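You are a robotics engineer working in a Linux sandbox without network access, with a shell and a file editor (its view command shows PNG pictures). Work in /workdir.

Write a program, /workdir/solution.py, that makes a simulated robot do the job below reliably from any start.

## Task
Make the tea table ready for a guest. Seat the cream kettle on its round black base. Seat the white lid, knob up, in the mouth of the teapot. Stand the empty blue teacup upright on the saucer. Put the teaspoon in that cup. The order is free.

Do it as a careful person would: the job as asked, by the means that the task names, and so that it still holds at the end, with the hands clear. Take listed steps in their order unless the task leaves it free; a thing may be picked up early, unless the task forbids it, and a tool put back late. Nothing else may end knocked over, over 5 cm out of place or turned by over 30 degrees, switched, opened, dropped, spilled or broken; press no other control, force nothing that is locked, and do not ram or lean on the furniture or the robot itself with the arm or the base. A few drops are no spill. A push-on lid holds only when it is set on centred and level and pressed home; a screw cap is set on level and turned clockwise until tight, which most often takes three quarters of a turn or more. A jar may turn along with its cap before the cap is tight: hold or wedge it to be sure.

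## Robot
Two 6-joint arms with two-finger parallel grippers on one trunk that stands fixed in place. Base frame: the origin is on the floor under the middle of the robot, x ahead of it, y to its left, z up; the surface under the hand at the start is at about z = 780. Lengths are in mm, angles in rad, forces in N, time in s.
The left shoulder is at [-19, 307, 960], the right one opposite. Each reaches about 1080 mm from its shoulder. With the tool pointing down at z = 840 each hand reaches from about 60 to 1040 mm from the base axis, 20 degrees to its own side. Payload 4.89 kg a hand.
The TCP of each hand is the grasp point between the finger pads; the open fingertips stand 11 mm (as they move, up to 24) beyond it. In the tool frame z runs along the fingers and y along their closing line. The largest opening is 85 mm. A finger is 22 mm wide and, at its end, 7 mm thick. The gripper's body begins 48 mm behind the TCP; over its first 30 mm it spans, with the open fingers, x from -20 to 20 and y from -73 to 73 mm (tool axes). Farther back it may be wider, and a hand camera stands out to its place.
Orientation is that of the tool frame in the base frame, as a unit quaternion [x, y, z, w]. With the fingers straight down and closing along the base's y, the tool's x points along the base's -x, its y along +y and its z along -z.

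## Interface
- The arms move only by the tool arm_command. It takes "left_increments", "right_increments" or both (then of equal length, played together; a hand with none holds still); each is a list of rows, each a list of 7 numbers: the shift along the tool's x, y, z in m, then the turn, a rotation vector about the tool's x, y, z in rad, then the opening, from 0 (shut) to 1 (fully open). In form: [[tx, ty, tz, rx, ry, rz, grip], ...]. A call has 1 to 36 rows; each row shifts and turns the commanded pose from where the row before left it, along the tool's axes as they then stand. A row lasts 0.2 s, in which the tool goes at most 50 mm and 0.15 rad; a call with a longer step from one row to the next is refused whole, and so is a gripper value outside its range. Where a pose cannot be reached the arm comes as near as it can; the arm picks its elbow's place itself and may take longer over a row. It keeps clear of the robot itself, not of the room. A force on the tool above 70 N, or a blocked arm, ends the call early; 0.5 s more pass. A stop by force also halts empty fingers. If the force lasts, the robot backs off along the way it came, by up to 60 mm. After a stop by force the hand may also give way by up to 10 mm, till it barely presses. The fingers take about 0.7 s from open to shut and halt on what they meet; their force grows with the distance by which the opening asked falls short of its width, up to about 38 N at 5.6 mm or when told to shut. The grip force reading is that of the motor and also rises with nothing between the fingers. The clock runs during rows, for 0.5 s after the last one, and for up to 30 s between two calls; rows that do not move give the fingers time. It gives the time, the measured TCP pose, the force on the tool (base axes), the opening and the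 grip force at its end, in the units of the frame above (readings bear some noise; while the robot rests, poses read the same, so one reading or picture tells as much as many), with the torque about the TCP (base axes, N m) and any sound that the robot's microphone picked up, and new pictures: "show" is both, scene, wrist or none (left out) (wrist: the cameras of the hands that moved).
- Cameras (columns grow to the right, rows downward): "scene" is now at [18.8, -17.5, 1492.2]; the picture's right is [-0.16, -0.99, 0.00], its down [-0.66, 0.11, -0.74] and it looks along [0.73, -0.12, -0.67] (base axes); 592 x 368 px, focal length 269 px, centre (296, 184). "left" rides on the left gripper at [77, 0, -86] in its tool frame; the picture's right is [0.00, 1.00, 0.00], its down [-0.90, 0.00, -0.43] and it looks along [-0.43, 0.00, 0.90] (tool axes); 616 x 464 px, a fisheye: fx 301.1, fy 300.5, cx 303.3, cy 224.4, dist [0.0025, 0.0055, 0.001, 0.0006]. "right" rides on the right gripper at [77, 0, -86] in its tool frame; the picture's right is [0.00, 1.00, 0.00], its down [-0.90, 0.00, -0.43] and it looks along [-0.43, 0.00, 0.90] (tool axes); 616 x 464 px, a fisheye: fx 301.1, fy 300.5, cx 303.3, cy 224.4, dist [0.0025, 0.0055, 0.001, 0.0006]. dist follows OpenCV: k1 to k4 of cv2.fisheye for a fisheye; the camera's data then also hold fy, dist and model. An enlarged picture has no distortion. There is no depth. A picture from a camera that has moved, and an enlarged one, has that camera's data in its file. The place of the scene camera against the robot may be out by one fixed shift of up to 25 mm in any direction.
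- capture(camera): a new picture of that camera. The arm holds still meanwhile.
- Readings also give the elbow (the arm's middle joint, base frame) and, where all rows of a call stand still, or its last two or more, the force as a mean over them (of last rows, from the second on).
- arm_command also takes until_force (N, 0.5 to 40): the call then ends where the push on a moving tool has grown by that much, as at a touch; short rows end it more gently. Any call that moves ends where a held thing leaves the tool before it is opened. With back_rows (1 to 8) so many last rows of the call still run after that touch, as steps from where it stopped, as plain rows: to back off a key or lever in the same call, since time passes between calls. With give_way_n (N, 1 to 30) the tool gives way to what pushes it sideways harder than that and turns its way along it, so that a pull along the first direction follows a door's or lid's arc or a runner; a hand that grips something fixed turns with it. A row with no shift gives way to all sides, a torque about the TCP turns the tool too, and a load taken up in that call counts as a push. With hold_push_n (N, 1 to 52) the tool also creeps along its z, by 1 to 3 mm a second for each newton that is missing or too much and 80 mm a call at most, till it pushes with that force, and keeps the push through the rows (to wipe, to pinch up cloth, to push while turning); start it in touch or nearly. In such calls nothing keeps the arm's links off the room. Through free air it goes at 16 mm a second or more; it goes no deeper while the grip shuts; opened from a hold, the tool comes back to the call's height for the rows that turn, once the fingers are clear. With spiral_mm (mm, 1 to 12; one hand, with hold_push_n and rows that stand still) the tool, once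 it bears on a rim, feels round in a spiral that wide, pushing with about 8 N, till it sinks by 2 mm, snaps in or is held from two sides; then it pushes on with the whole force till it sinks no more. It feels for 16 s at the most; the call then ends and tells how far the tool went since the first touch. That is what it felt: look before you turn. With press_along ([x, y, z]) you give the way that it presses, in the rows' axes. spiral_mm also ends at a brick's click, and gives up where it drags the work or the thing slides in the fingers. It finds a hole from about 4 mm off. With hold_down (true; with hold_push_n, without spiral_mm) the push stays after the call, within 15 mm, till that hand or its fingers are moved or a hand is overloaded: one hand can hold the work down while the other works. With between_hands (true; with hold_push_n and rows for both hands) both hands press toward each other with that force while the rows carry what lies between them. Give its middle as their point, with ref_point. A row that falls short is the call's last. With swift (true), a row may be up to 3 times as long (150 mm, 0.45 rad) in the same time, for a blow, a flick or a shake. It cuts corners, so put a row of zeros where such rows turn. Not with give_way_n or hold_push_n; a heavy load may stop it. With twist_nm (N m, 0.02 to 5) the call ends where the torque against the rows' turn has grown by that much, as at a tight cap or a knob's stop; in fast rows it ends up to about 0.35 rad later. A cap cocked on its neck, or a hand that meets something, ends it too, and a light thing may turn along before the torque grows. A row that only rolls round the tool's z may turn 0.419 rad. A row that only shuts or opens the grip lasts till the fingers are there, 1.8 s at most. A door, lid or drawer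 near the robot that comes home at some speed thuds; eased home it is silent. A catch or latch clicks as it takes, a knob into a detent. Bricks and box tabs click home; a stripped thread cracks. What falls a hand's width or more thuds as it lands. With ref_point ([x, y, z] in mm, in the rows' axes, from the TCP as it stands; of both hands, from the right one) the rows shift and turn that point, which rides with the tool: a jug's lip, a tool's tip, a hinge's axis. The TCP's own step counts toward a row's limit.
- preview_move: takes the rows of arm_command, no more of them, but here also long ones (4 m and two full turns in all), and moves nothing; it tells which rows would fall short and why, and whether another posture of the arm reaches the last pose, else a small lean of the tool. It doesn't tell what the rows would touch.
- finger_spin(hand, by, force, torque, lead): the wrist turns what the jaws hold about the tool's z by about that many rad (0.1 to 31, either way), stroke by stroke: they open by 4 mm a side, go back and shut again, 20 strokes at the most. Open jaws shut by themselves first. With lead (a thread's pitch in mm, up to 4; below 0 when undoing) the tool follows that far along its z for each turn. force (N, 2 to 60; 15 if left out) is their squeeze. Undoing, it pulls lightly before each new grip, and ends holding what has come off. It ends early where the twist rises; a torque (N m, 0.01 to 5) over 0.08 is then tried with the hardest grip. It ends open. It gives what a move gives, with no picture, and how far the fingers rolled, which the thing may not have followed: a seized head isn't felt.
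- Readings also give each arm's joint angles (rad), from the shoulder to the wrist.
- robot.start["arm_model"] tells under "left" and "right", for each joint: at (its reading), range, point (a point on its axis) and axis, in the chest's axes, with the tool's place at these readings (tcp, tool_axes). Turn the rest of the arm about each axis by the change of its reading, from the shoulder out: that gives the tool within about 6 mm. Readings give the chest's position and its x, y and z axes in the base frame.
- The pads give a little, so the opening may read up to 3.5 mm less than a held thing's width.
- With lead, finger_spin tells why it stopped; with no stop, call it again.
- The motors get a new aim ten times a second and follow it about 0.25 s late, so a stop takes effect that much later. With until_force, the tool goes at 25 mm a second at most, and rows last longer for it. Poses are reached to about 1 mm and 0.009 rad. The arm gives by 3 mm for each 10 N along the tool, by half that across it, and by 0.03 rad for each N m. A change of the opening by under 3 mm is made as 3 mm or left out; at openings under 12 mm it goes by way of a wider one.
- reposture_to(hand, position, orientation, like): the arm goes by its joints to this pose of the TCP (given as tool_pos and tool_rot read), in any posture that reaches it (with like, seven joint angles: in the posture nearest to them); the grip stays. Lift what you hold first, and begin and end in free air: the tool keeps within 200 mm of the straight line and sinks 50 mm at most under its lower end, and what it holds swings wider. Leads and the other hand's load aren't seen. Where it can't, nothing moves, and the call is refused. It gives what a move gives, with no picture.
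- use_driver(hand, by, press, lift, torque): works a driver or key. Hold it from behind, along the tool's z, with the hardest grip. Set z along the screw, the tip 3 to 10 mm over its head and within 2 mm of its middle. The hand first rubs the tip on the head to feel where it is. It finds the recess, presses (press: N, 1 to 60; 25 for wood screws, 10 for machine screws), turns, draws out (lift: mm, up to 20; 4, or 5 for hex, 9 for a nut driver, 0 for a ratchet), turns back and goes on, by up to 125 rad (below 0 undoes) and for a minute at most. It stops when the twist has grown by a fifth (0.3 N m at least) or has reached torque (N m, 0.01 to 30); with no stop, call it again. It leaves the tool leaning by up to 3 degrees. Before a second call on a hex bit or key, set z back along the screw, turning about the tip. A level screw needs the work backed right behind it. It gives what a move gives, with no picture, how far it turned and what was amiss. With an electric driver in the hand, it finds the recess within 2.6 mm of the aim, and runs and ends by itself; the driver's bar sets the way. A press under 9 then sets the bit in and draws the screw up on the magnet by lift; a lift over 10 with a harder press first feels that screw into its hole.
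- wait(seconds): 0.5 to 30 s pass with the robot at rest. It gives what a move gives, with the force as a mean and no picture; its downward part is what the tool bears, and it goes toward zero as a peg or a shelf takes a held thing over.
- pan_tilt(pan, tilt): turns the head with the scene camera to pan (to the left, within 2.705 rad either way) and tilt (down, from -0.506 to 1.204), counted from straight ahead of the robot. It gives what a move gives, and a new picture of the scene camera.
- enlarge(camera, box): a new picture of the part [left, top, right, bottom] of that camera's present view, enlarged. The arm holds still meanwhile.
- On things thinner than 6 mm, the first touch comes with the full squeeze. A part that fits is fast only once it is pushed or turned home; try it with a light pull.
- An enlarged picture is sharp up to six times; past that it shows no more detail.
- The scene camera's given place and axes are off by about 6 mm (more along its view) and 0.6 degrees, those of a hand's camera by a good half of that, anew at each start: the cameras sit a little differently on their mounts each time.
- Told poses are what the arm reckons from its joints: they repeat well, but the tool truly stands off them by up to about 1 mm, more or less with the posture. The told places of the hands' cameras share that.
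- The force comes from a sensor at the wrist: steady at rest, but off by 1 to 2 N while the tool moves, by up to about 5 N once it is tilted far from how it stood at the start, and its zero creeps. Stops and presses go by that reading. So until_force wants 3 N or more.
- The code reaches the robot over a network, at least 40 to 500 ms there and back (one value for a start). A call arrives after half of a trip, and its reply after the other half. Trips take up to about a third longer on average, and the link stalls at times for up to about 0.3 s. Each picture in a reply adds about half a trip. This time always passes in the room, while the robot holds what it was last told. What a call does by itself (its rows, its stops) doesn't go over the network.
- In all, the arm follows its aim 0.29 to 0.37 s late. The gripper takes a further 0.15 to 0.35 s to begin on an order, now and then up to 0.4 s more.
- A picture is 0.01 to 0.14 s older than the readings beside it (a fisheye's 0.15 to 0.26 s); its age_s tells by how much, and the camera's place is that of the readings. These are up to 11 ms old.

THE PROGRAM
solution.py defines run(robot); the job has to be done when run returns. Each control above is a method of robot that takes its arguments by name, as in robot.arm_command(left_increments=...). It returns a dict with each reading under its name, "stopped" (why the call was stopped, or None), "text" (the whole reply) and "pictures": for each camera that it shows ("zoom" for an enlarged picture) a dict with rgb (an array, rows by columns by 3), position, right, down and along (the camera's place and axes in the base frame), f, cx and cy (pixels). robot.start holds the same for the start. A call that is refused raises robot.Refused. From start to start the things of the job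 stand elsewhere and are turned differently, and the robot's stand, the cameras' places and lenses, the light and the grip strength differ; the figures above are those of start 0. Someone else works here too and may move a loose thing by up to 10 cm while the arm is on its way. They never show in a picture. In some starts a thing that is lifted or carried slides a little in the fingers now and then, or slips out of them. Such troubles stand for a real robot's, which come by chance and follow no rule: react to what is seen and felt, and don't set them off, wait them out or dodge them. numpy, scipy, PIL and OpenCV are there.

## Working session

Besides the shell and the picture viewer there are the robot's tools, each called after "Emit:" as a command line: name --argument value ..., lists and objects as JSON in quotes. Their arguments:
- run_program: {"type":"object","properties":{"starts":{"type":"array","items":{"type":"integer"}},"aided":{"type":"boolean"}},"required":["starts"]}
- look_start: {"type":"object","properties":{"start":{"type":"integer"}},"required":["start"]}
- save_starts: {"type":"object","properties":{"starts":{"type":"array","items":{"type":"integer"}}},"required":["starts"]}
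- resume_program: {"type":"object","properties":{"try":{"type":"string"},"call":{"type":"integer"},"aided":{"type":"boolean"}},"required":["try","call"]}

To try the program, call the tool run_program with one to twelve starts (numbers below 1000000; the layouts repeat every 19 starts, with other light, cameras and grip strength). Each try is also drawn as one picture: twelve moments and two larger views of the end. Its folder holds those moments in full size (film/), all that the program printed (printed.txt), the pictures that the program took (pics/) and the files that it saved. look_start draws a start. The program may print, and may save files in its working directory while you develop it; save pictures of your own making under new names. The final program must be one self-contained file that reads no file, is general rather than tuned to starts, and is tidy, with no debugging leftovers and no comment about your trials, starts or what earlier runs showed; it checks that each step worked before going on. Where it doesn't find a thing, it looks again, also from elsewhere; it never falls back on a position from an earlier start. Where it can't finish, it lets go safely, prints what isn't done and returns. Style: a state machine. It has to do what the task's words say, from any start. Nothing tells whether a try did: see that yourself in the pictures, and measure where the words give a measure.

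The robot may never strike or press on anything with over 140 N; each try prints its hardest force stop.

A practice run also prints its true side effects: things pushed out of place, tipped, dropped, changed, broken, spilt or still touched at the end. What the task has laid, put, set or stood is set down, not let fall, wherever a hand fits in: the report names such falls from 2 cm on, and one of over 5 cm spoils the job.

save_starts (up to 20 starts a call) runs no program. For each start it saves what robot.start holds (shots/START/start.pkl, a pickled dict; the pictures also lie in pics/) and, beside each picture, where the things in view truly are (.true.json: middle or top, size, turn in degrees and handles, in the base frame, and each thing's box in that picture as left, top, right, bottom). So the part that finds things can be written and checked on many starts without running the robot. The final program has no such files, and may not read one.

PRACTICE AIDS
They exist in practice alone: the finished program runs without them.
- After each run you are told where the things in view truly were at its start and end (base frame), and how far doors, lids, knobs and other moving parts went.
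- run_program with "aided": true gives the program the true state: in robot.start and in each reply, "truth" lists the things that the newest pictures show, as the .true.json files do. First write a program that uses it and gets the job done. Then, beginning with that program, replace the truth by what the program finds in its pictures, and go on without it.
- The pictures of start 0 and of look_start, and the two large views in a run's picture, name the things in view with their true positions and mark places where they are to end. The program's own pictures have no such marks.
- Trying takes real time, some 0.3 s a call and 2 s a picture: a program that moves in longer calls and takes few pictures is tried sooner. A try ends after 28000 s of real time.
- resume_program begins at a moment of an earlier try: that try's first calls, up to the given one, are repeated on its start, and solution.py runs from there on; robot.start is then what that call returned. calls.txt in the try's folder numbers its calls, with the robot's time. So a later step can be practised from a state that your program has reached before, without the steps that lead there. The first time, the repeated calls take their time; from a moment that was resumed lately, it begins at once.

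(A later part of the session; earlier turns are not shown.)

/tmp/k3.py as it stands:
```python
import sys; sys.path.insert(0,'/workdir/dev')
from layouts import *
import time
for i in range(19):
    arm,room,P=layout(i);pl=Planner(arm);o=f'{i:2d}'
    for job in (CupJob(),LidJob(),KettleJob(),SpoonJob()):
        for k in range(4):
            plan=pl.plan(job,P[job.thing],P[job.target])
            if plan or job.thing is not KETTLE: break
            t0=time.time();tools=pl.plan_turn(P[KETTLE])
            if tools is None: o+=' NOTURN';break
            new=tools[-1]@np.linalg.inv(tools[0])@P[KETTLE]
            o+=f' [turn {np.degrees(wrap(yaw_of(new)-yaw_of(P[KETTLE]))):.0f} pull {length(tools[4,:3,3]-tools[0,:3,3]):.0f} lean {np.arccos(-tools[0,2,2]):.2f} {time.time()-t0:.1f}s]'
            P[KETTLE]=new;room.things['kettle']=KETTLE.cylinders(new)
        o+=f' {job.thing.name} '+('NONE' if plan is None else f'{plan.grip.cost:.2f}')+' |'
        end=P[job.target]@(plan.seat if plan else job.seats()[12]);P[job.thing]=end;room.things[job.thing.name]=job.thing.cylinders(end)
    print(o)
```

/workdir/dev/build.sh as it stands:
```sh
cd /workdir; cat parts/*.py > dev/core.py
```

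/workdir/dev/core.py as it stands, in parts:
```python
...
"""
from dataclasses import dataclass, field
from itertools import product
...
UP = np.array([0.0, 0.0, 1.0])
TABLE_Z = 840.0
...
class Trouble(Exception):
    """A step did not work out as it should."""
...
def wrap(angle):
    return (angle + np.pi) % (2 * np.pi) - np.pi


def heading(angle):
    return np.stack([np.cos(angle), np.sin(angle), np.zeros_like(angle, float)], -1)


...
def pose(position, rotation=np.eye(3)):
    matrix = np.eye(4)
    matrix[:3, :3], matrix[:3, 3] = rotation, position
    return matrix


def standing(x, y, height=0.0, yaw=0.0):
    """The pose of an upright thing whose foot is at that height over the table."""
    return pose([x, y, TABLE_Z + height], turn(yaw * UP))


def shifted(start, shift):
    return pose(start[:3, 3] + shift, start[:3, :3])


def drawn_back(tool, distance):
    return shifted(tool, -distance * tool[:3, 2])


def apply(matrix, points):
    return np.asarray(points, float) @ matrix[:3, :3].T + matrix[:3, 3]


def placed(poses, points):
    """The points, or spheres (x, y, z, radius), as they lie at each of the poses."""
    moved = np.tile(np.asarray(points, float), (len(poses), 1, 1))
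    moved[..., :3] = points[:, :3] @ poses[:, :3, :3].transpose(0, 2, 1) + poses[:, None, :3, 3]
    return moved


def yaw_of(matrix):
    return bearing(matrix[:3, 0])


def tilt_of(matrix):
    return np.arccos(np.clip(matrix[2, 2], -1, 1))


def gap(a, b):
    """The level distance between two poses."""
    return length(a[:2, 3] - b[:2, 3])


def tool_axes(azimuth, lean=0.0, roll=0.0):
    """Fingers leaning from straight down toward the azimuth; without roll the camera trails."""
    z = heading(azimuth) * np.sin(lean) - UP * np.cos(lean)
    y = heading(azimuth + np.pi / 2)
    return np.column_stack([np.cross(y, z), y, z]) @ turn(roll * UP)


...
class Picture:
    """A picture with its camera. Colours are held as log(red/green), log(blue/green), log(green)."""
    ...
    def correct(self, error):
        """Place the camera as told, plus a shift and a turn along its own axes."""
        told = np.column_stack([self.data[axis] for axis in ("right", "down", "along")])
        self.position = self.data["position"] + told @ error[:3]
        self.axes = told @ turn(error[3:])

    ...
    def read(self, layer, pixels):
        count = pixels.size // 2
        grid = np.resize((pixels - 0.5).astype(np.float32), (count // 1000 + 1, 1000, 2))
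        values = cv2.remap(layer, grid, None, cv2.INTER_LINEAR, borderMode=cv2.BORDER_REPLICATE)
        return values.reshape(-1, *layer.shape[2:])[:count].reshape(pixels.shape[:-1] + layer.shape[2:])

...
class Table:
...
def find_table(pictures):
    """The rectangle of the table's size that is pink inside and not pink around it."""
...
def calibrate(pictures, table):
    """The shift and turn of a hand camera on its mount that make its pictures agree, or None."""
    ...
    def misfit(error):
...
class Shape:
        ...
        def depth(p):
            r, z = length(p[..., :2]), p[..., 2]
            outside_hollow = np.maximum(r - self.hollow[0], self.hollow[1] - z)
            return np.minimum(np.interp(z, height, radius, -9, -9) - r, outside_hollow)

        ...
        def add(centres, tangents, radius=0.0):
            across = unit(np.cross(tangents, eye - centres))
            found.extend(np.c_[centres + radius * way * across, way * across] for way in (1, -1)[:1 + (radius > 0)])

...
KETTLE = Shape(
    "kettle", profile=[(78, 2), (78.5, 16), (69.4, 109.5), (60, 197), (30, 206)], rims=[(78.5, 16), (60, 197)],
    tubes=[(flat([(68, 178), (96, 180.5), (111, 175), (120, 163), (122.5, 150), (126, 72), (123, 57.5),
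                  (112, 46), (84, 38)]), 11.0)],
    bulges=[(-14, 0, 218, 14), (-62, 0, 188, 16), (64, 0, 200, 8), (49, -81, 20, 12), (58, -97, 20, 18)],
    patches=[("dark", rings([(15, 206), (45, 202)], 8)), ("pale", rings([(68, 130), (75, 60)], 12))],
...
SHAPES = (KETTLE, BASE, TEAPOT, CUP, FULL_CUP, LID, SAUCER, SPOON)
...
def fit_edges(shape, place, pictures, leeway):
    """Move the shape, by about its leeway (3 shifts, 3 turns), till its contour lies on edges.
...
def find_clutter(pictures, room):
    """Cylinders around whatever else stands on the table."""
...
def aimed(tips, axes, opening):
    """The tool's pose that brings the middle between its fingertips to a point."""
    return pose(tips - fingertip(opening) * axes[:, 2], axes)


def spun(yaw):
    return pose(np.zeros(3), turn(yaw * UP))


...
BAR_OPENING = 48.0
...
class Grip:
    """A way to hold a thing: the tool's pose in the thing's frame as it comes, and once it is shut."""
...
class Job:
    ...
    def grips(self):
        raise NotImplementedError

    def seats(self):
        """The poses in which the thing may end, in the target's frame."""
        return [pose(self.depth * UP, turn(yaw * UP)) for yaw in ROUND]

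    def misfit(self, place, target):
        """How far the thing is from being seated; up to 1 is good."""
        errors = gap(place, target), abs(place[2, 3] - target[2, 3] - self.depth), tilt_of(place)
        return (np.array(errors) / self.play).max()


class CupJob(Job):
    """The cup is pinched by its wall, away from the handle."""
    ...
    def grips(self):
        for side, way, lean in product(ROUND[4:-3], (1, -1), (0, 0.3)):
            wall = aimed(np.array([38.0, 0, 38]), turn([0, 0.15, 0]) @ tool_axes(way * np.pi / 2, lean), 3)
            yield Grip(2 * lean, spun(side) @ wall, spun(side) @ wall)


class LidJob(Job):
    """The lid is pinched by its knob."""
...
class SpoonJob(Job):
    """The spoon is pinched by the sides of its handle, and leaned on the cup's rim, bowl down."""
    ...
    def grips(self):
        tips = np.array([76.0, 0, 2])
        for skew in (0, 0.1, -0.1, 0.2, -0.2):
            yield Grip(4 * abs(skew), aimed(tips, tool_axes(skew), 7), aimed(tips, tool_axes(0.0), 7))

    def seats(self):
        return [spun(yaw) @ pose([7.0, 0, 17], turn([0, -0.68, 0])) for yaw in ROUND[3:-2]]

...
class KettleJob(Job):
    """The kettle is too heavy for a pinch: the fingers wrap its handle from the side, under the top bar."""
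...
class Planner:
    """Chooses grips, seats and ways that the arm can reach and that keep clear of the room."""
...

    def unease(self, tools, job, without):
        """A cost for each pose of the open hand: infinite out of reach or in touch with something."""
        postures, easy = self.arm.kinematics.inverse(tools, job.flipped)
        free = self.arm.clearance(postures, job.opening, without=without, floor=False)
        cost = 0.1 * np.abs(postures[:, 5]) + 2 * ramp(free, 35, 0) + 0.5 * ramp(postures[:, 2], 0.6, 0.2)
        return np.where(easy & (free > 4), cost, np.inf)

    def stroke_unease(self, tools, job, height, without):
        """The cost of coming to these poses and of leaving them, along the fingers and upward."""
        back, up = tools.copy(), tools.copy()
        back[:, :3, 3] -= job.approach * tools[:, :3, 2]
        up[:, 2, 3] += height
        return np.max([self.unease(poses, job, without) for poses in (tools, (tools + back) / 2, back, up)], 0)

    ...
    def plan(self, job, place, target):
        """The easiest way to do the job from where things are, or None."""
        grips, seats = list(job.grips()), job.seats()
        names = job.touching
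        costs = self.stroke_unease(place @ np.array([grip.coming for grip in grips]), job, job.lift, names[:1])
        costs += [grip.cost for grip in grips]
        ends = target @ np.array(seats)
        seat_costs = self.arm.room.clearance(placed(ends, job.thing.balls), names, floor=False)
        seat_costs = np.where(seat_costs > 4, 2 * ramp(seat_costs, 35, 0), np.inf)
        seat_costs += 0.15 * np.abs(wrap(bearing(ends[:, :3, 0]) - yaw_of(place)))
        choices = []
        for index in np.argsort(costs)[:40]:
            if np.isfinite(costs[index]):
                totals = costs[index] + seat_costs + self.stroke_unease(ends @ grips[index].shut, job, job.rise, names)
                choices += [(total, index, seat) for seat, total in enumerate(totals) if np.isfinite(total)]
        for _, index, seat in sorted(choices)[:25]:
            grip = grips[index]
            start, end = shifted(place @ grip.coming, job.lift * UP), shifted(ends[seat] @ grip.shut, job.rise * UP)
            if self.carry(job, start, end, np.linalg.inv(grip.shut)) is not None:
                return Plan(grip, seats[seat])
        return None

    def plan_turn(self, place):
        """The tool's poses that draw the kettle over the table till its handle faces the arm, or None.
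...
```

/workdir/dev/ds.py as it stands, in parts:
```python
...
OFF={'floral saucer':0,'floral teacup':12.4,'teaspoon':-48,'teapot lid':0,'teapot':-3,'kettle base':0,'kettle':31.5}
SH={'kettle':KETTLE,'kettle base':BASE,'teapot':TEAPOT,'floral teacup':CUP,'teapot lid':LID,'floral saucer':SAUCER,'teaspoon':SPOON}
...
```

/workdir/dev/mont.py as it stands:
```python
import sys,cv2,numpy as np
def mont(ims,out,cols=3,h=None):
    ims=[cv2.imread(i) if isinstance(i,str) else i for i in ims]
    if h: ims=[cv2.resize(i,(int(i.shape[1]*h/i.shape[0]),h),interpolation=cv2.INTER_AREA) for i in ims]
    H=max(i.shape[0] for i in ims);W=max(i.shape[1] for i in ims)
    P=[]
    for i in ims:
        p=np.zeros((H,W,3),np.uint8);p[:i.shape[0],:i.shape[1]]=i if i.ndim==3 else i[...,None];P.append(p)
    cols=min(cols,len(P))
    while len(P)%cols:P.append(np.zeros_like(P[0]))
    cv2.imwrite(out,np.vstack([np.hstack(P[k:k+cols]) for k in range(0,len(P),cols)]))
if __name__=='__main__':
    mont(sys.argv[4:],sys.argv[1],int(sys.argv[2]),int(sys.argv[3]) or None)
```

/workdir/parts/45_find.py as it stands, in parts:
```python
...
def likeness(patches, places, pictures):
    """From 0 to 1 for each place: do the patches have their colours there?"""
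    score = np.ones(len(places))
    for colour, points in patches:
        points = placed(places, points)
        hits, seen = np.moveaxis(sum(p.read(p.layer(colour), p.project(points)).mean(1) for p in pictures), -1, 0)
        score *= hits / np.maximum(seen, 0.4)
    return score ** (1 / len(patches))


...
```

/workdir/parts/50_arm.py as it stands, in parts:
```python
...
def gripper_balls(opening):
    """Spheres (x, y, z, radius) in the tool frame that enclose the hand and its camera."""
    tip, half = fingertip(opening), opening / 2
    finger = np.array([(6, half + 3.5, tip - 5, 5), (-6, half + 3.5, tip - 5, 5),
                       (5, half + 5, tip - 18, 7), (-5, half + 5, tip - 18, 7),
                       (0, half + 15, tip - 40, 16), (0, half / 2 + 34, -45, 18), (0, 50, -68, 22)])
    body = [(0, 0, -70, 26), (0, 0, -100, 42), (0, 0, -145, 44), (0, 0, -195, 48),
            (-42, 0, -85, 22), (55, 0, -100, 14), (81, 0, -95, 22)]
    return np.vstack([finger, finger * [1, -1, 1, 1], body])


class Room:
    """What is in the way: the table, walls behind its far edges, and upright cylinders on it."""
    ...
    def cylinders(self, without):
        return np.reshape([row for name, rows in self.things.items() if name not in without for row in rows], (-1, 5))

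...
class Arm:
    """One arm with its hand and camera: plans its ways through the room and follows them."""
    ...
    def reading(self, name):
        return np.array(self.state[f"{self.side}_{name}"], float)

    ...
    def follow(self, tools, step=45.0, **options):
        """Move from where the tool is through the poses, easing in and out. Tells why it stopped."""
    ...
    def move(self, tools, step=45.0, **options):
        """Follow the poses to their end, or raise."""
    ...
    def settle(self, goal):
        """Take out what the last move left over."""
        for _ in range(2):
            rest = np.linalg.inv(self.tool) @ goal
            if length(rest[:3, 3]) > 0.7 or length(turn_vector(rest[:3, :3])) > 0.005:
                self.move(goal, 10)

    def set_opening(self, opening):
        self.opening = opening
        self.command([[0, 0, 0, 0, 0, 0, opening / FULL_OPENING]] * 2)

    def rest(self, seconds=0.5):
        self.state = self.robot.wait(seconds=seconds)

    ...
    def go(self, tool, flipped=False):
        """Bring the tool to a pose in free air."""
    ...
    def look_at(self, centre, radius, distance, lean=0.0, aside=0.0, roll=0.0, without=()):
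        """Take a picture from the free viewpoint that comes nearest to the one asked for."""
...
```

```bash
cd /workdir && python3 - <<'EOF'
p='parts/60_jobs.py'; s=open(p).read()
old=s[s.index("        tips = np.array([76.0, 0, 2])"):s.index("    def seats(self):\n        return [spun(yaw) @ pose([7.0")]
new='''        for along, lean, skew in product((78, 92), (0, 0.2, -0.2, 0.4), (0, 0.1, -0.1, 0.2, -0.2)):
            tips = np.array([along, 0, 1.5 + 11 * abs(np.sin(lean))])
            coming, shut = (aimed(tips, tool_axes(yaw, lean), 7) for yaw in (skew, 0.0))
            yield Grip(4 * abs(skew) + 3 * abs(lean) + (along - 78) / 14, coming, shut)

'''
s=s.replace(old,new)
s=s.replace("self.stroke_unease(ends @ grips[index].shut, job, job.rise, names)","self.stroke_unease(ends @ grips[index].shut, job, job.rise)")
s=s.replace("job, job.lift, names[:1])","job, job.lift)")
s=s.replace("def stroke_unease(self, tools, job, height, without):","def stroke_unease(self, tools, job, height):").replace("self.unease(poses, job, without)","self.unease(poses, job)").replace("def unease(self, tools, job, without):","def unease(self, tools, job):").replace("job.opening, without=without, floor=False","job.opening, without=[job.thing.name], floor=False")
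s=s.replace("        names = job.touching\n","").replace("job.thing.balls), names, floor=False)","job.thing.balls), job.touching, floor=False)")
open(p,'w').write(s)
p='parts/50_arm.py'; s=open(p).read()
s=s.replace("(0, 50, -68, 22)])","(0, 42 + opening / 10, -68, 22)])")
open(p,'w').write(s)
EOF
cat > parts/70_machine.py <<'EOF'
# ---------------------------------------------------------------- the state machine

State = Enum("State", "PREPARE SURVEY CHOOSE LOOK TURN APPROACH GRASP CARRY ALIGN SET_DOWN RELEASE CHECK "
                      "RECOVER INSPECT FINISH DONE")

# Views of the table: x and y of the point looked at (table frame), distance, lean, roll.
SURVEY_VIEWS = [(-260, 0, 460, 0, 0), (-100, 0, 370, 0, 1.5), (-60, 0, 400, 0, -1.5), (-60, 0, 440, 0.7, 0),
                (40, 120, 480, 0, 0), (260, 130, 480, 0, 0), (260, -120, 480, 0, 0)]
SURE = 0.4


class TeaTable:
    def __init__(self, robot):
        self.robot = robot
        self.jobs = [CupJob(), LidJob(), KettleJob(), SpoonJob()]
        self.done = set()
        self.places = {}
        self.room = self.arm = self.planner = None
        self.job = self.plan = None
        self.held = None  # the pose of the held thing in the tool's frame

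    def run(self):
        state = State.PREPARE
        while state is not State.DONE:
            state = getattr(self, state.name.lower())()

    # ------------------------------------------------------------ knowing where things are

    def note(self, shape, place):
        self.places[shape] = place
        self.room.things[shape.name] = shape.cylinders(place)

    def hold(self, held):
        self.held = held
        self.arm.load = np.zeros((0, 4)) if held is None else placed(held[None], self.job.thing.balls)[0]

    def view(self, shape, aside=0.0, lean=0.0):
        centre = apply(self.places[shape], shape.middle)
        return self.arm.look_at(centre, shape.size + 100, 220 + 1.5 * shape.size, lean + 0.002 * shape.size, aside,
                                without=[shape.name])

    def spot(self, shape, picture):
        """Find the thing near its last place; tell how far it has moved, or None if it isn't seen."""
        last = self.places[shape]
        place, sure = find(shape, [picture], self.room, last, height=last[2, 3] - TABLE_Z, beside=self.job.touching)
        if sure < SURE:
            return None
        self.note(shape, place)
        return gap(place, last) + shape.size * abs(wrap(yaw_of(place) - yaw_of(last))) * bool(shape.marks)

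    def locate(self, shape):
        for aside, lean in ((0, 0), (0.5, 0.35), (-0.5, 0.35)):
            if self.spot(shape, self.view(shape, aside, lean)) is not None:
                return
        raise Trouble(f"the {shape.name} is not where it was")

    def see_held(self, picture):
        """Measure how the thing lies in the fingers."""
        screens, picture.screens = picture.screens, np.zeros((0, 4))
        place, share = fit_edges(self.job.thing, picture.tool @ self.held, [picture], [6, 6, 6, 0.1, 0.1, 0.05])
        picture.screens = screens
        if share < 0.4:
            raise Trouble(f"the {self.job.thing.name} is not seen in the fingers")
        self.hold(np.linalg.inv(picture.tool) @ place)

    # ------------------------------------------------------------ states

    def prepare(self):
        start = self.robot.start
        pictures = [Picture(start["pictures"]["scene"])] + [
            Picture(start["pictures"][side], Arm(self.robot, side, None).tool) for side in ("left", "right")]
        table = find_table(pictures)
        self.room = Room(table)
        self.room.things["unseen"] = [(*table.pose[:2, 3], 540, TABLE_Z, TABLE_Z + 235)]
        sides = ("left", "right") if table.pose[1, 3] > 0 else ("right", "left")
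        self.arm, idle = (Arm(self.robot, side, self.room) for side in sides)
        self.planner = Planner(self.arm)
        idle.go(pose(idle.kinematics.shoulder + [340, 170 * idle.kinematics.sign, 240], tool_axes(0.0)))
        return State.SURVEY

    def survey(self):
        table = self.room.table
        pictures = [self.arm.look_at(apply(table.pose, [x, y, 0]), 300, distance, lean, roll=roll, without=["unseen"])
                    for x, y, distance, lean, roll in SURVEY_VIEWS]
        self.arm.camera_error = calibrate(pictures, table)
        for picture in pictures:
            picture.correct(self.arm.camera_error)
        self.room = self.arm.room = Room(find_table(pictures))
        for shape in SHAPES:
            place, sure = find(shape, pictures, self.room)
            if sure > SURE:
                self.note(shape, place)
        self.room.things["clutter"] = find_clutter(pictures, self.room)
        return State.CHOOSE

    def choose(self):
        left = [job for job in self.jobs if job not in self.done and job.tries < 2]
        if not left:
            return State.FINISH
        self.job = left[0]
        self.job.tries += 1
        return State.LOOK

    def look(self):
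        job = self.job
        self.locate(job.target)
        self.locate(job.thing)
        self.plan = self.planner.plan(job, self.places[job.thing], self.places[job.target])
        if self.plan is None and job.thing is KETTLE:
            return State.TURN
        if self.plan is None:
            raise Trouble("no grip is within reach")
        return State.APPROACH

    def turn(self):
        arm = self.arm
        tools = self.planner.plan_turn(self.places[KETTLE])
        if tools is None:
            raise Trouble("the kettle can't be turned")
        arm.set_opening(BAR_OPENING)
        arm.go(drawn_back(tools[0], 60))
        arm.move(tools[0], 12)
        arm.set_opening(0.0)
        arm.move(tools, 8)
        self.note(KETTLE, arm.tool @ np.linalg.inv(tools[0]) @ self.places[KETTLE])
        arm.set_opening(BAR_OPENING)
        arm.move(drawn_back(arm.tool, 60), 15)
        self.note(KETTLE, standing(*self.places[KETTLE][:2, 3], yaw=yaw_of(self.places[KETTLE])))
        return State.LOOK

    def approach(self):
        arm, job = self.arm, self.job
        arm.set_opening(job.opening)
        arm.go(drawn_back(self.places[job.thing] @ self.plan.grip.coming, job.approach), job.flipped)
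        arm.rest()
        moved = self.spot(job.thing, arm.snap())
        return State.GRASP if moved is not None and moved < 6 else State.LOOK

    def grasp(self):
        arm, job, grip = self.arm, self.job, self.plan.grip
        tool = self.places[job.thing] @ grip.coming
        arm.move(drawn_back(tool, 30), 15)
        arm.follow(tool[None], 4, until_force=6)
        arm.settle(tool)
        arm.set_opening(0.0)
        del self.room.things[job.thing.name]
        self.hold(np.linalg.inv(grip.shut))
        arm.move(shifted(arm.tool, job.lift * UP), 6)
        arm.rest()
        self.see_held(arm.snap())
        return State.CARRY

    def seated_tool(self):
        return self.places[self.job.target] @ self.plan.seat @ np.linalg.inv(self.held)

    def carry(self):
        way = self.planner.carry(self.job, self.arm.tool, shifted(self.seated_tool(), self.job.rise * UP), self.held)
        if way is None:
            raise Trouble("no clear way to the target")
        self.arm.move(way[1:], self.job.pace)
        return State.ALIGN

    def align(self):
        self.arm.rest()
        picture = self.arm.snap()
        self.see_held(picture)
        self.spot(self.job.target, picture)
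        return State.SET_DOWN

    def set_down(self):
        arm, job = self.arm, self.job
        tool = self.seated_tool()
        arm.move(np.array([shifted(tool, job.rise * UP), shifted(tool, 10 * UP)]), 8)
        arm.settle(shifted(tool, 10 * UP))
        arm.follow(shifted(tool, -6 * UP)[None], 1.2, until_force=job.touch)
        return State.RELEASE

    def release(self):
        arm, job = self.arm, self.job
        arm.set_opening(job.opening)
        self.note(job.thing, arm.tool @ self.held)
        self.hold(None)
        arm.move(drawn_back(arm.tool, job.approach), 12)
        return State.CHECK

    def check(self):
        job = self.job
        picture = self.view(job.thing)
        place, share = fit_edges(job.thing, self.places[job.thing], [picture], [8, 8, 6, 0.1, 0.1, 0.1])
        self.note(job.thing, place)
        print(job.thing.name, share, job.misfit(place, self.places[job.target]))
        self.done.add(job)
        return State.CHOOSE

    def finish(self):
        return State.DONE


def run(robot):
    TeaTable(robot).run()
EOF
sed -i 's/^from dataclasses import dataclass, field/from dataclasses import dataclass\nfrom enum import Enum/' parts/10_head.py
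sh dev/build.sh; python3 /tmp/k3.py | grep -E "NONE|^11"
cat > dev/spy.py <<'EOF'
"""dev instrumentation: logs states, fits and truth"""
import sys,pickle,time; sys.path.insert(0,'/workdir/dev')
import core
from core import *
from ds import OFF,SH
np.set_printoptions(precision=1,suppress=True,linewidth=170)
TRUTH={};PICS=[]
def tp(t):
    y=np.radians(t['yaw']);c=np.array(t['centre'],float)-OFF[t['name']]*heading(y)
    return f"TRUE {c[:2]} z{t['foot_top_z'][0]-840:.0f} yaw{(t['yaw']+180*(t['name']=='teaspoon')+180)%360-180:.0f} tilt{t.get('tilt')}"
def ps(p): return 'None' if p is None else f"{p[:2,3]} z{p[2,3]-840:.1f} yaw{np.degrees(yaw_of(p)):.0f} tilt{np.degrees(tilt_of(p)):.1f}"
class Spy:
    def __init__(s,robot): s.r=robot;s.start=robot.start;s.Refused=robot.Refused;s.n=0;s.t=0
    def __getattr__(s,name):
        f=getattr(s.r,name)
        def call(**k):
            r=f(**k);s.n+=1;s.t=r.get('time_s',s.t)
            for t in r.get('truth') or []:
                if t['name']=='floral teacup' and (abs(t['yaw']-45)<.5 and t['centre'][1]>-30 or t['centre'][0]<350 or t['centre'][2]>1200): continue
                if t['name'] in SH: TRUTH[SH[t['name']]]=(s.n,t)
            if r.get('stopped'): print(f'     #{s.n} stopped: {r["stopped"][:90]}')
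            return r
        return call
def truth(shape,spy):
    return tp(TRUTH[shape][1])+('' if TRUTH[shape][0]==spy.n else f' (old #{TRUTH[shape][0]})') if shape in TRUTH else ''
def instrument(robot):
    spy=Spy(robot);depth=[0]
    f0,e0,s0,o0=core.find,core.fit_edges,Arm.snap,Arm.set_opening
    def find(shape,pics,*a,**k):
        depth[0]+=1;p,s=f0(shape,pics,*a,**k);depth[0]-=1
        print(f'     find {shape.name} {s:.2f} {ps(p)}  {truth(shape,spy)}');return p,s
    def fit(shape,place,pics,lee,*a,**k):
        p,s=e0(shape,place,pics,lee,*a,**k)
        if not depth[0]:
            print(f'     fit {shape.name} {s:.2f} {ps(p)} d{(p-place)[:3,3]}  {truth(shape,spy)}');FITS.append((spy.n,shape.name,place,p))
        return p,s
    FITS=[]
    def snap(self,*a,**k):
        p=s0(self,*a,**k);PICS.append(dict(n=spy.n,data=p.data,tool=p.tool,opening=p.opening,screens=p.screens,truth={s.name:t for s,(n,t) in TRUTH.items() if n==spy.n}));return p
    def so(self,o):
        f=self.reading('contact_force');o0(self,o)
        print(f'     #{spy.n} opening {o:.0f}: w {self.width:.1f} ff {self.reading("finger_force"):.0f} F {f}->{self.reading("contact_force")} tool {self.tool[:3,3]}')
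    core.find,core.fit_edges,Arm.snap,Arm.set_opening=find,fit,snap,so
    for st in State:
        name=st.name.lower()
        if hasattr(TeaTable,name):
            def mk(g,name):
                def h(self,*a,**k):
                    print(f'{name.upper()} {self.job.thing.name if self.job else ""} #{spy.n} t={spy.t:.0f}');return g(self,*a,**k)
                return h
            setattr(TeaTable,name,mk(getattr(TeaTable,name),name))
    def save(m):
        pickle.dump(dict(pics=PICS,fits=FITS,err=m.arm.camera_error,table=m.room.table.pose),open('log.pkl','wb'))
    return spy,save
def run_logged(robot,setup=None):
    out=sys.stdout;sys.stdout=open('log.txt','w')
    spy,save=instrument(robot);m=TeaTable(spy)
    if setup: setup(m)
    try: m.run()
    except Exception:
        import traceback;traceback.print_exc(file=sys.stdout);out.write(traceback.format_exc()[-300:])
    finally: save(m);sys.stdout.close();sys.stdout=out
EOF
cat > solution.py <<'EOF'
import sys; sys.path.insert(0,'/workdir/dev')
from spy import *
def run(robot): run_logged(robot)
EOF
```

```text
11 cup 0.00 | lid 0.35 | kettle 0.00 | spoon 0.60 |
14 cup 0.00 | lid 0.35 | [turn 0 pull 40 lean 0.50 0.6s] [turn 0 pull 40 lean 0.50 0.6s] [turn 0 pull 40 lean 0.50 0.7s] [turn 0 pull 40 lean 0.50 0.6s] kettle NONE | spoon 0.80 |
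16 cup 0.00 | lid 0.20 | [turn 0 pull 40 lean 0.35 0.6s] [turn 0 pull 40 lean 0.65 0.6s] [turn 0 pull 40 lean 0.50 0.7s] [turn 0 pull 40 lean 0.65 0.6s] kettle NONE | spoon 0.00 |
```

Emit:
run_program --starts '[3]' --aided true

```text
start 3: the simulator could not run this start; take another
```

```bash
cd /workdir && ls -t runs | head -3; ls -la runs/$(ls -t runs | head -1); cat runs/$(ls -t runs | head -1)/log.txt 2>/dev/null | head -60
```

```text
012_start3
011_start3
010_start7
total 1260
drwxr-xr-x  4 agent agent   4096 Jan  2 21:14 .
drwxr-xr-x 13 agent agent   4096 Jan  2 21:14 ..
drwxr-xr-x  2 agent agent 540672 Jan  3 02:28 .link
-rw-r--r--  1 agent agent 468327 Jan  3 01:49 log.txt
drwxr-xr-x  2 agent agent 249856 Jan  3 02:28 pics
-rw-r--r--  1 agent agent    114 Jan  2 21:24 printed.txt
-rw-r--r--  1 agent agent     98 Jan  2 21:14 solution.py
PREPARE  #0 t=0
SURVEY  #1 t=3
     find kettle 0.67 [ 918.9 -503.9] z0.0 yaw-156 tilt0.0  TRUE [ 917.8 -503.2] z0 yaw-156 tilt0
     find base 0.81 [1138.3 -367.9] z0.0 yaw0 tilt0.0  TRUE [1137. -368.] z0 yaw53 tilt0
     find teapot 0.69 [ 953.3 -154.8] z0.0 yaw154 tilt0.0  TRUE [ 953.3 -154.7] z0 yaw154 tilt0
     find cup 0.92 [ 664.  -351.5] z0.0 yaw25 tilt0.0  TRUE [ 663.9 -351.4] z0 yaw26 tilt0
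     find full cup 0.66 [573.7  50.4] z0.0 yaw0 tilt0.0  
     find lid 0.96 [ 809.4 -267.3] z0.0 yaw0 tilt0.0  TRUE [ 809. -267.] z0 yaw-120 tilt0
     find saucer 0.75 [ 530.9 -233.2] z0.0 yaw0 tilt0.0  TRUE [ 530. -233.] z0 yaw78 tilt0
     find spoon 0.97 [ 746.5 -112.2] z0.0 yaw147 tilt0.0  TRUE [ 746.3 -112.1] z0 yaw147 tilt0
CHOOSE  #22 t=33
LOOK cup #22 t=33
     find saucer 0.73 [ 530.6 -233.4] z0.0 yaw0 tilt0.0  TRUE [ 530. -233.] z0 yaw78 tilt0
     find cup 0.96 [ 663.7 -351.4] z0.0 yaw25 tilt0.0  TRUE [ 663.9 -351.4] z0 yaw26 tilt0
APPROACH cup #28 t=45
     #29 opening 26: w 26.3 ff 0 F [-0.7 -0.3 -0.4]->[-0.6 -0.5 -0.3] tool [ 708.4 -341.7 1086.1]
     find cup 0.14 [ 624.  -365.7] z0.0 yaw49 tilt0.0  TRUE [ 663.9 -351.4] z0 yaw26 tilt0
LOOK cup #32 t=50
     find saucer 0.71 [ 530.9 -233.5] z0.0 yaw0 tilt0.0  TRUE [ 530. -233.] z0 yaw78 tilt0
     find cup 0.96 [ 663.8 -351.5] z0.0 yaw25 tilt0.0  TRUE [ 663.9 -351.4] z0 yaw26 tilt0
APPROACH cup #38 t=57
     #39 opening 26: w 26.3 ff 0 F [ 0.1 -0.1 -0.7]->[ 0.2 -0.1 -0.6] tool [ 707.7 -342.8 1086. ]
     find cup 0.20 [ 663.6 -352. ] z0.0 yaw33 tilt0.0  TRUE [ 663.9 -351.4] z0 yaw26 tilt0
LOOK cup #42 t=61
     find saucer 0.75 [ 530.6 -233.6] z0.0 yaw0 tilt0.0  TRUE [ 530. -233.] z0 yaw78 tilt0
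     find cup 0.96 [ 663.7 -351.6] z0.0 yaw25 tilt0.0  TRUE [ 663.9 -351.4] z0 yaw26 tilt0
APPROACH cup #48 t=68
     #49 opening 26: w 26.3 ff 0 F [-0.1 -0.4 -0.5]->[-0.1 -0.5 -0.5] tool [ 708.1 -341.9 1086.5]
     find cup 0.44 [ 663.6 -351.7] z0.0 yaw34 tilt0.0  TRUE [ 663.9 -351.4] z0 yaw26 tilt0
LOOK cup #52 t=72
     find saucer 0.72 [ 530.8 -233.6] z0.0 yaw0 tilt0.0  TRUE [ 530. -233.] z0 yaw78 tilt0
     find cup 0.96 [ 663.5 -351.6] z0.0 yaw25 tilt0.0  TRUE [ 663.9 -351.4] z0 yaw26 tilt0
APPROACH cup #58 t=78
     #59 opening 26: w 26.3 ff 0 F [ 0.2  0.1 -0.8]->[ 0.2  0.2 -0.6] tool [ 706.5 -340.8 1086.8]
     find cup 0.12 [ 624.6 -365.4] z0.0 yaw47 tilt0.0  TRUE [ 663.9 -351.4] z0 yaw26 tilt0
LOOK cup #62 t=83
     find saucer 0.75 [ 530.6 -233.6] z0.0 yaw0 tilt0.0  TRUE [ 530. -233.] z0 yaw78 tilt0
     find cup 0.97 [ 663.5 -351.6] z0.0 yaw25 tilt0.0  TRUE [ 663.9 -351.4] z0 yaw26 tilt0
APPROACH cup #68 t=89
     #69 opening 26: w 26.3 ff 0 F [ 0.  -0.4 -0.7]->[ 0.1 -0.4 -0.7] tool [ 707.6 -341.4 1086.5]
     find cup 0.25 [ 663.7 -351.8] z0.0 yaw33 tilt0.0  TRUE [ 663.9 -351.4] z0 yaw26 tilt0
LOOK cup #72 t=94
     find saucer 0.75 [ 530.7 -233.3] z0.0 yaw0 tilt0.0  TRUE [ 530. -233.] z0 yaw78 tilt0
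     find cup 0.98 [ 663.5 -351.5] z0.0 yaw25 tilt0.0  TRUE [ 663.9 -351.4] z0 yaw26 tilt0
APPROACH cup #78 t=100
     #79 opening 26: w 26.3 ff 0 F [ 0.2 -0.1 -0.5]->[ 0.  -0.4 -0.4] tool [ 706.9 -342.6 1086.2]
     find cup 0.54 [ 663.7 -351.8] z0.0 yaw35 tilt0.0  TRUE [ 663.9 -351.4] z0 yaw26 tilt0
LOOK cup #82 t=105
     find saucer 0.74 [ 530.8 -233.5] z0.0 yaw0 tilt0.0  TRUE [ 530. -233.] z0 yaw78 tilt0
     find cup 0.97 [ 663.8 -351.4] z0.0 yaw25 tilt0.0  TRUE [ 663.9 -351.4] z0 yaw26 tilt0
APPROACH cup #88 t=111
     #89 opening 26: w 26.3 ff 0 F [ 0.4  0.1 -0.3]->[ 0.1  0.3 -0.3] tool [ 706.4 -339.8 1086. ]
     find cup 0.13 [ 626.5 -363.4] z0.0 yaw39 tilt0.0  TRUE [ 663.9 -351.4] z0 yaw26 tilt0
LOOK cup #92 t=116
     find saucer 0.74 [ 530.7 -233.4] z0.0 yaw0 tilt0.0  TRUE [ 530. -233.] z0 yaw78 tilt0
     find cup 0.95 [ 663.7 -351.8] z0.0 yaw25 tilt0.0  TRUE [ 663.9 -351.4] z0 yaw26 tilt0
APPROACH cup #98 t=122
     #99 opening 26: w 26.3 ff 0 F [ 0.3 -0.5 -0.3]->[ 0.4 -0.3 -0.3] tool [ 708.4 -341.8 1085.7]
     find cup 0.36 [ 663.7 -351.6] z0.0 yaw32 tilt0.0  TRUE [ 663.9 -351.4] z0 yaw26 tilt0
LOOK cup #102 t=127
```

```bash
cd /workdir; cat runs/012_start3/printed.txt; grep -c APPROACH runs/012_start3/log.txt; grep -n -E "^(GRASP|CARRY|ALIGN|SET_DOWN|RELEASE|CHECK|TURN|CHOOSE)" runs/012_start3/log.txt | head -20; ls runs/012_start3/pics | sort -n | head -40 | tr '\n' ' '; du -sh runs/012_start3; df -h /workdir | tail -1; ps aux | grep -c solution
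```

```text
/workdir/dev/core.py:518: RuntimeWarning: invalid value encountered in power
  return score ** (1 / len(patches))
1109
11:CHOOSE  #22 t=33
000_left.json 000_left.png 000_right.json 000_right.png 000_scene.json 000_scene.png 005_zoom.json 005_zoom.png 009_zoom.json 009_zoom.png 013_zoom.json 013_zoom.png 017_zoom.json 017_zoom.png 020_zoom.json 020_zoom.png 024_zoom.json 024_zoom.png 027_zoom.json 027_zoom.png 031_zoom.json 031_zoom.png 034_zoom.json 034_zoom.png 039_zoom.json 039_zoom.png 043_zoom.json 043_zoom.png 046_zoom.json 046_zoom.png 051_zoom.json 051_zoom.png 055_zoom.json 055_zoom.png 058_zoom.json 058_zoom.png 063_zoom.json 063_zoom.png 067_zoom.json 067_zoom.png 1.8G	runs/012_start3
/dev/vda        252G  3.5G   78G   5% /
1
```

```bash
cd /workdir && mkdir -p /tmp/keep && cp runs/012_start3/pics/0{39,43}_zoom.* /tmp/keep/ && rm -rf runs/012_start3/pics runs/012_start3/.link && python3 dev/mont.py /tmp/o.png 2 616 /tmp/keep/039_zoom.png /tmp/keep/043_zoom.png; cat /tmp/keep/043_zoom.json
```

```text
{"position": [489.4, -250.3, 1168.0], "right": [-0.3682, 0.9297, -0.001], "down": [0.861, 0.3414, 0.377], "along": [0.3508, 0.138, -0.9263], "f": 421.0, "cx": 309.8, "cy": 463.2, "age_s": 0.177}
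```

View /tmp/o.png

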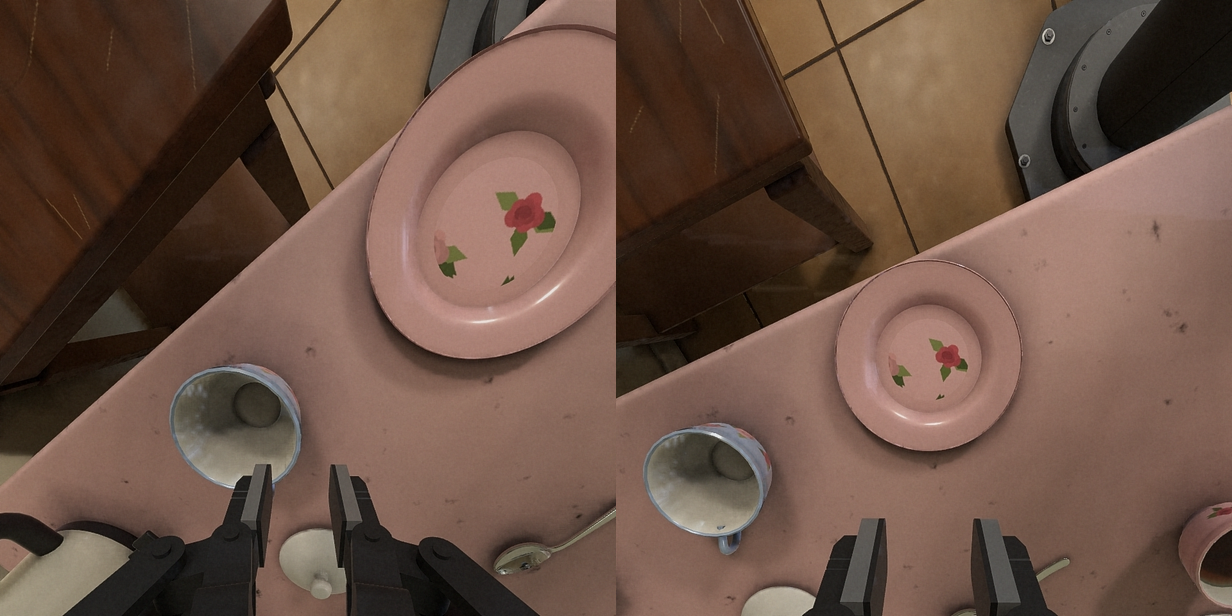

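```bash
cd /workdir && python3 - <<'EOF'
p='parts/45_find.py'; s=open(p).read()
s=s.replace("score *= hits / np.maximum(seen, 0.4)","score *= np.maximum(hits, 0) / np.maximum(seen, 0.4)")
open(p,'w').write(s)
p='parts/70_machine.py'; s=open(p).read()
s=s.replace('''    def locate(self, shape):''','''    def confirm(self, shape, picture):
        """Is the thing still where it was last seen? If so its place is refined."""
        last = self.places[shape]
        place, share = fit_edges(shape, last, [picture], [6, 6, 0, 0, 0, 0.04 * bool(shape.marks)])
        if share < 0.5 or gap(place, last) > 7:
            return False
        self.note(shape, place)
        return True

    def locate(self, shape):''')
s=s.replace('''        moved = self.spot(job.thing, arm.snap())
        return State.GRASP if moved is not None and moved < 6 else State.LOOK
''','''        return State.GRASP if self.confirm(job.thing, arm.snap()) else State.LOOK
''')
s=s.replace("        self.spot(self.job.target, picture)\n","        self.confirm(self.job.target, picture)\n")
s=s.replace('''        self.job.tries += 1
        return State.LOOK''','''        return State.LOOK''').replace('''        job = self.job
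        self.locate(job.target)''','''        job = self.job
        if job.tries >= 3:
            return State.CHOOSE
        job.tries += 1
        self.locate(job.target)''').replace("job.tries < 2]","job.tries < 3]")
open(p,'w').write(s)
p='dev/spy.py'; s=open(p).read()
s=s.replace("s.n=0;s.t=0","s.n=0;s.t=0;s.t0=time.time()")
s=s.replace("            r=f(**k);s.n+=1","            if s.n>700 or time.time()-s.t0>1500: raise RuntimeError('dev cap reached')\n            r=f(**k);s.n+=1")
s=s.replace("open('log.txt','w')","open('log.txt','w',buffering=1)")
s=s.replace("print(f'{name.upper()}","STEPS.append(1);assert len(STEPS)<250,'dev step cap';print(f'{name.upper()}").replace("TRUTH={};PICS=[]","TRUTH={};PICS=[];STEPS=[]")
open(p,'w').write(s)
EOF
sh dev/build.sh; python3 -c "
import sys; sys.path.insert(0,'/workdir/dev'); import spy"
```

```text
(no output)
```

Emit:
run_program --starts '[3]' --aided true

```text
start 3: the program ran to its end; ended at 221 s after 139 calls; force stops 0; side effects: none; picture: runs/013_start3/film.png
truly, at the start (base frame, mm): kettle middle [889.0, -516.0, 938.0], turned -156.0 degrees; kettle base middle [1137.0, -368.0, 851.0], turned 53.0 degrees; teapot lid middle [809.0, -267.0, 860.0], turned -120.0 degrees; teapot middle [956.0, -156.0, 899.0], turned 154.0 degrees; floral teacup middle [675.0, -346.0, 868.0], turned 26.0 degrees; floral saucer middle [530.0, -233.0, 849.0], turned 78.0 degrees; teaspoon middle [706.0, -86.0, 847.0], turned -33.0 degrees; floral teacup middle [582.0, 59.0, 868.0], turned 45.0 degrees; milk jug middle [688.0, 136.0, 890.0], turned 45.0 degrees; Q key middle [419.0, -654.0, 841.0], slid to -0.0 (shut 0.0, open 6.0); A key middle [397.0, -643.0, 833.0], slid to -0.0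 (shut 0.0, open 6.0); Z key middle [375.0, -633.0, 825.0], slid to -0.0 (shut 0.0, open 6.0); W key middle [404.0, -669.0, 841.0], slid to -0.0 (shut 0.0, open 6.0); S key middle [383.0, -658.0, 833.0], slid to -0.0 (shut 0.0, open 6.0); X key middle [361.0, -648.0, 825.0], slid to -0.0 (shut 0.0, open 6.0); E key middle [390.0, -684.0, 841.0], slid to -0.0 (shut 0.0, open 6.0)
truly, at the end (base frame, mm): kettle middle [1101.0, -372.0, 954.0], turned -176.0 degrees; kettle base middle [1137.0, -368.0, 851.0], turned 53.0 degrees; teapot lid middle [954.0, -154.0, 969.0], turned -116.0 degrees; teapot middle [956.0, -156.0, 899.0], turned 154.0 degrees; floral teacup middle [541.0, -228.0, 873.0], turned 28.0 degrees; floral saucer middle [530.0, -233.0, 849.0], turned 78.0 degrees; teaspoon middle [503.0, -214.0, 896.0], turned -32.0 degrees; floral teacup middle [582.0, 59.0, 868.0], turned 45.0 degrees; milk jug middle [688.0, 136.0, 890.0], turned 45.0 degrees
truly, parts that move: Q key slides from 0 (shut) to 6 (open) mm: -0 at the start, -0 to -0 on the way, -0 at the end; A key slides from 0 (shut) to 6 (open) mm: -0 at the start, -0 to -0 on the way, -0 at the end; Z key slides from 0 (shut) to 6 (open) mm: -0 at the start, -0 to -0 on the way, -0 at the end; W key slides from 0 (shut) to 6 (open) mm: -0 at the start, -0 to -0 on the way, -0 at the end; S key slides from 0 (shut) to 6 (open) mm: -0 at the start, -0 to -0 on the way, -0 at the end; X key slides from 0 (shut) to 6 (open) mm: -0 at the start, -0 to -0 on the way, -0 at the end; E key slides from 0 (shut) to 6 (open) mm: -0 at the start, -0 to -0 on the way, -0 at the end; D key slides from 0 (shut) to 6 (open) mm: -0 at the start, -0 to -0 on the way, -0 at the end
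```

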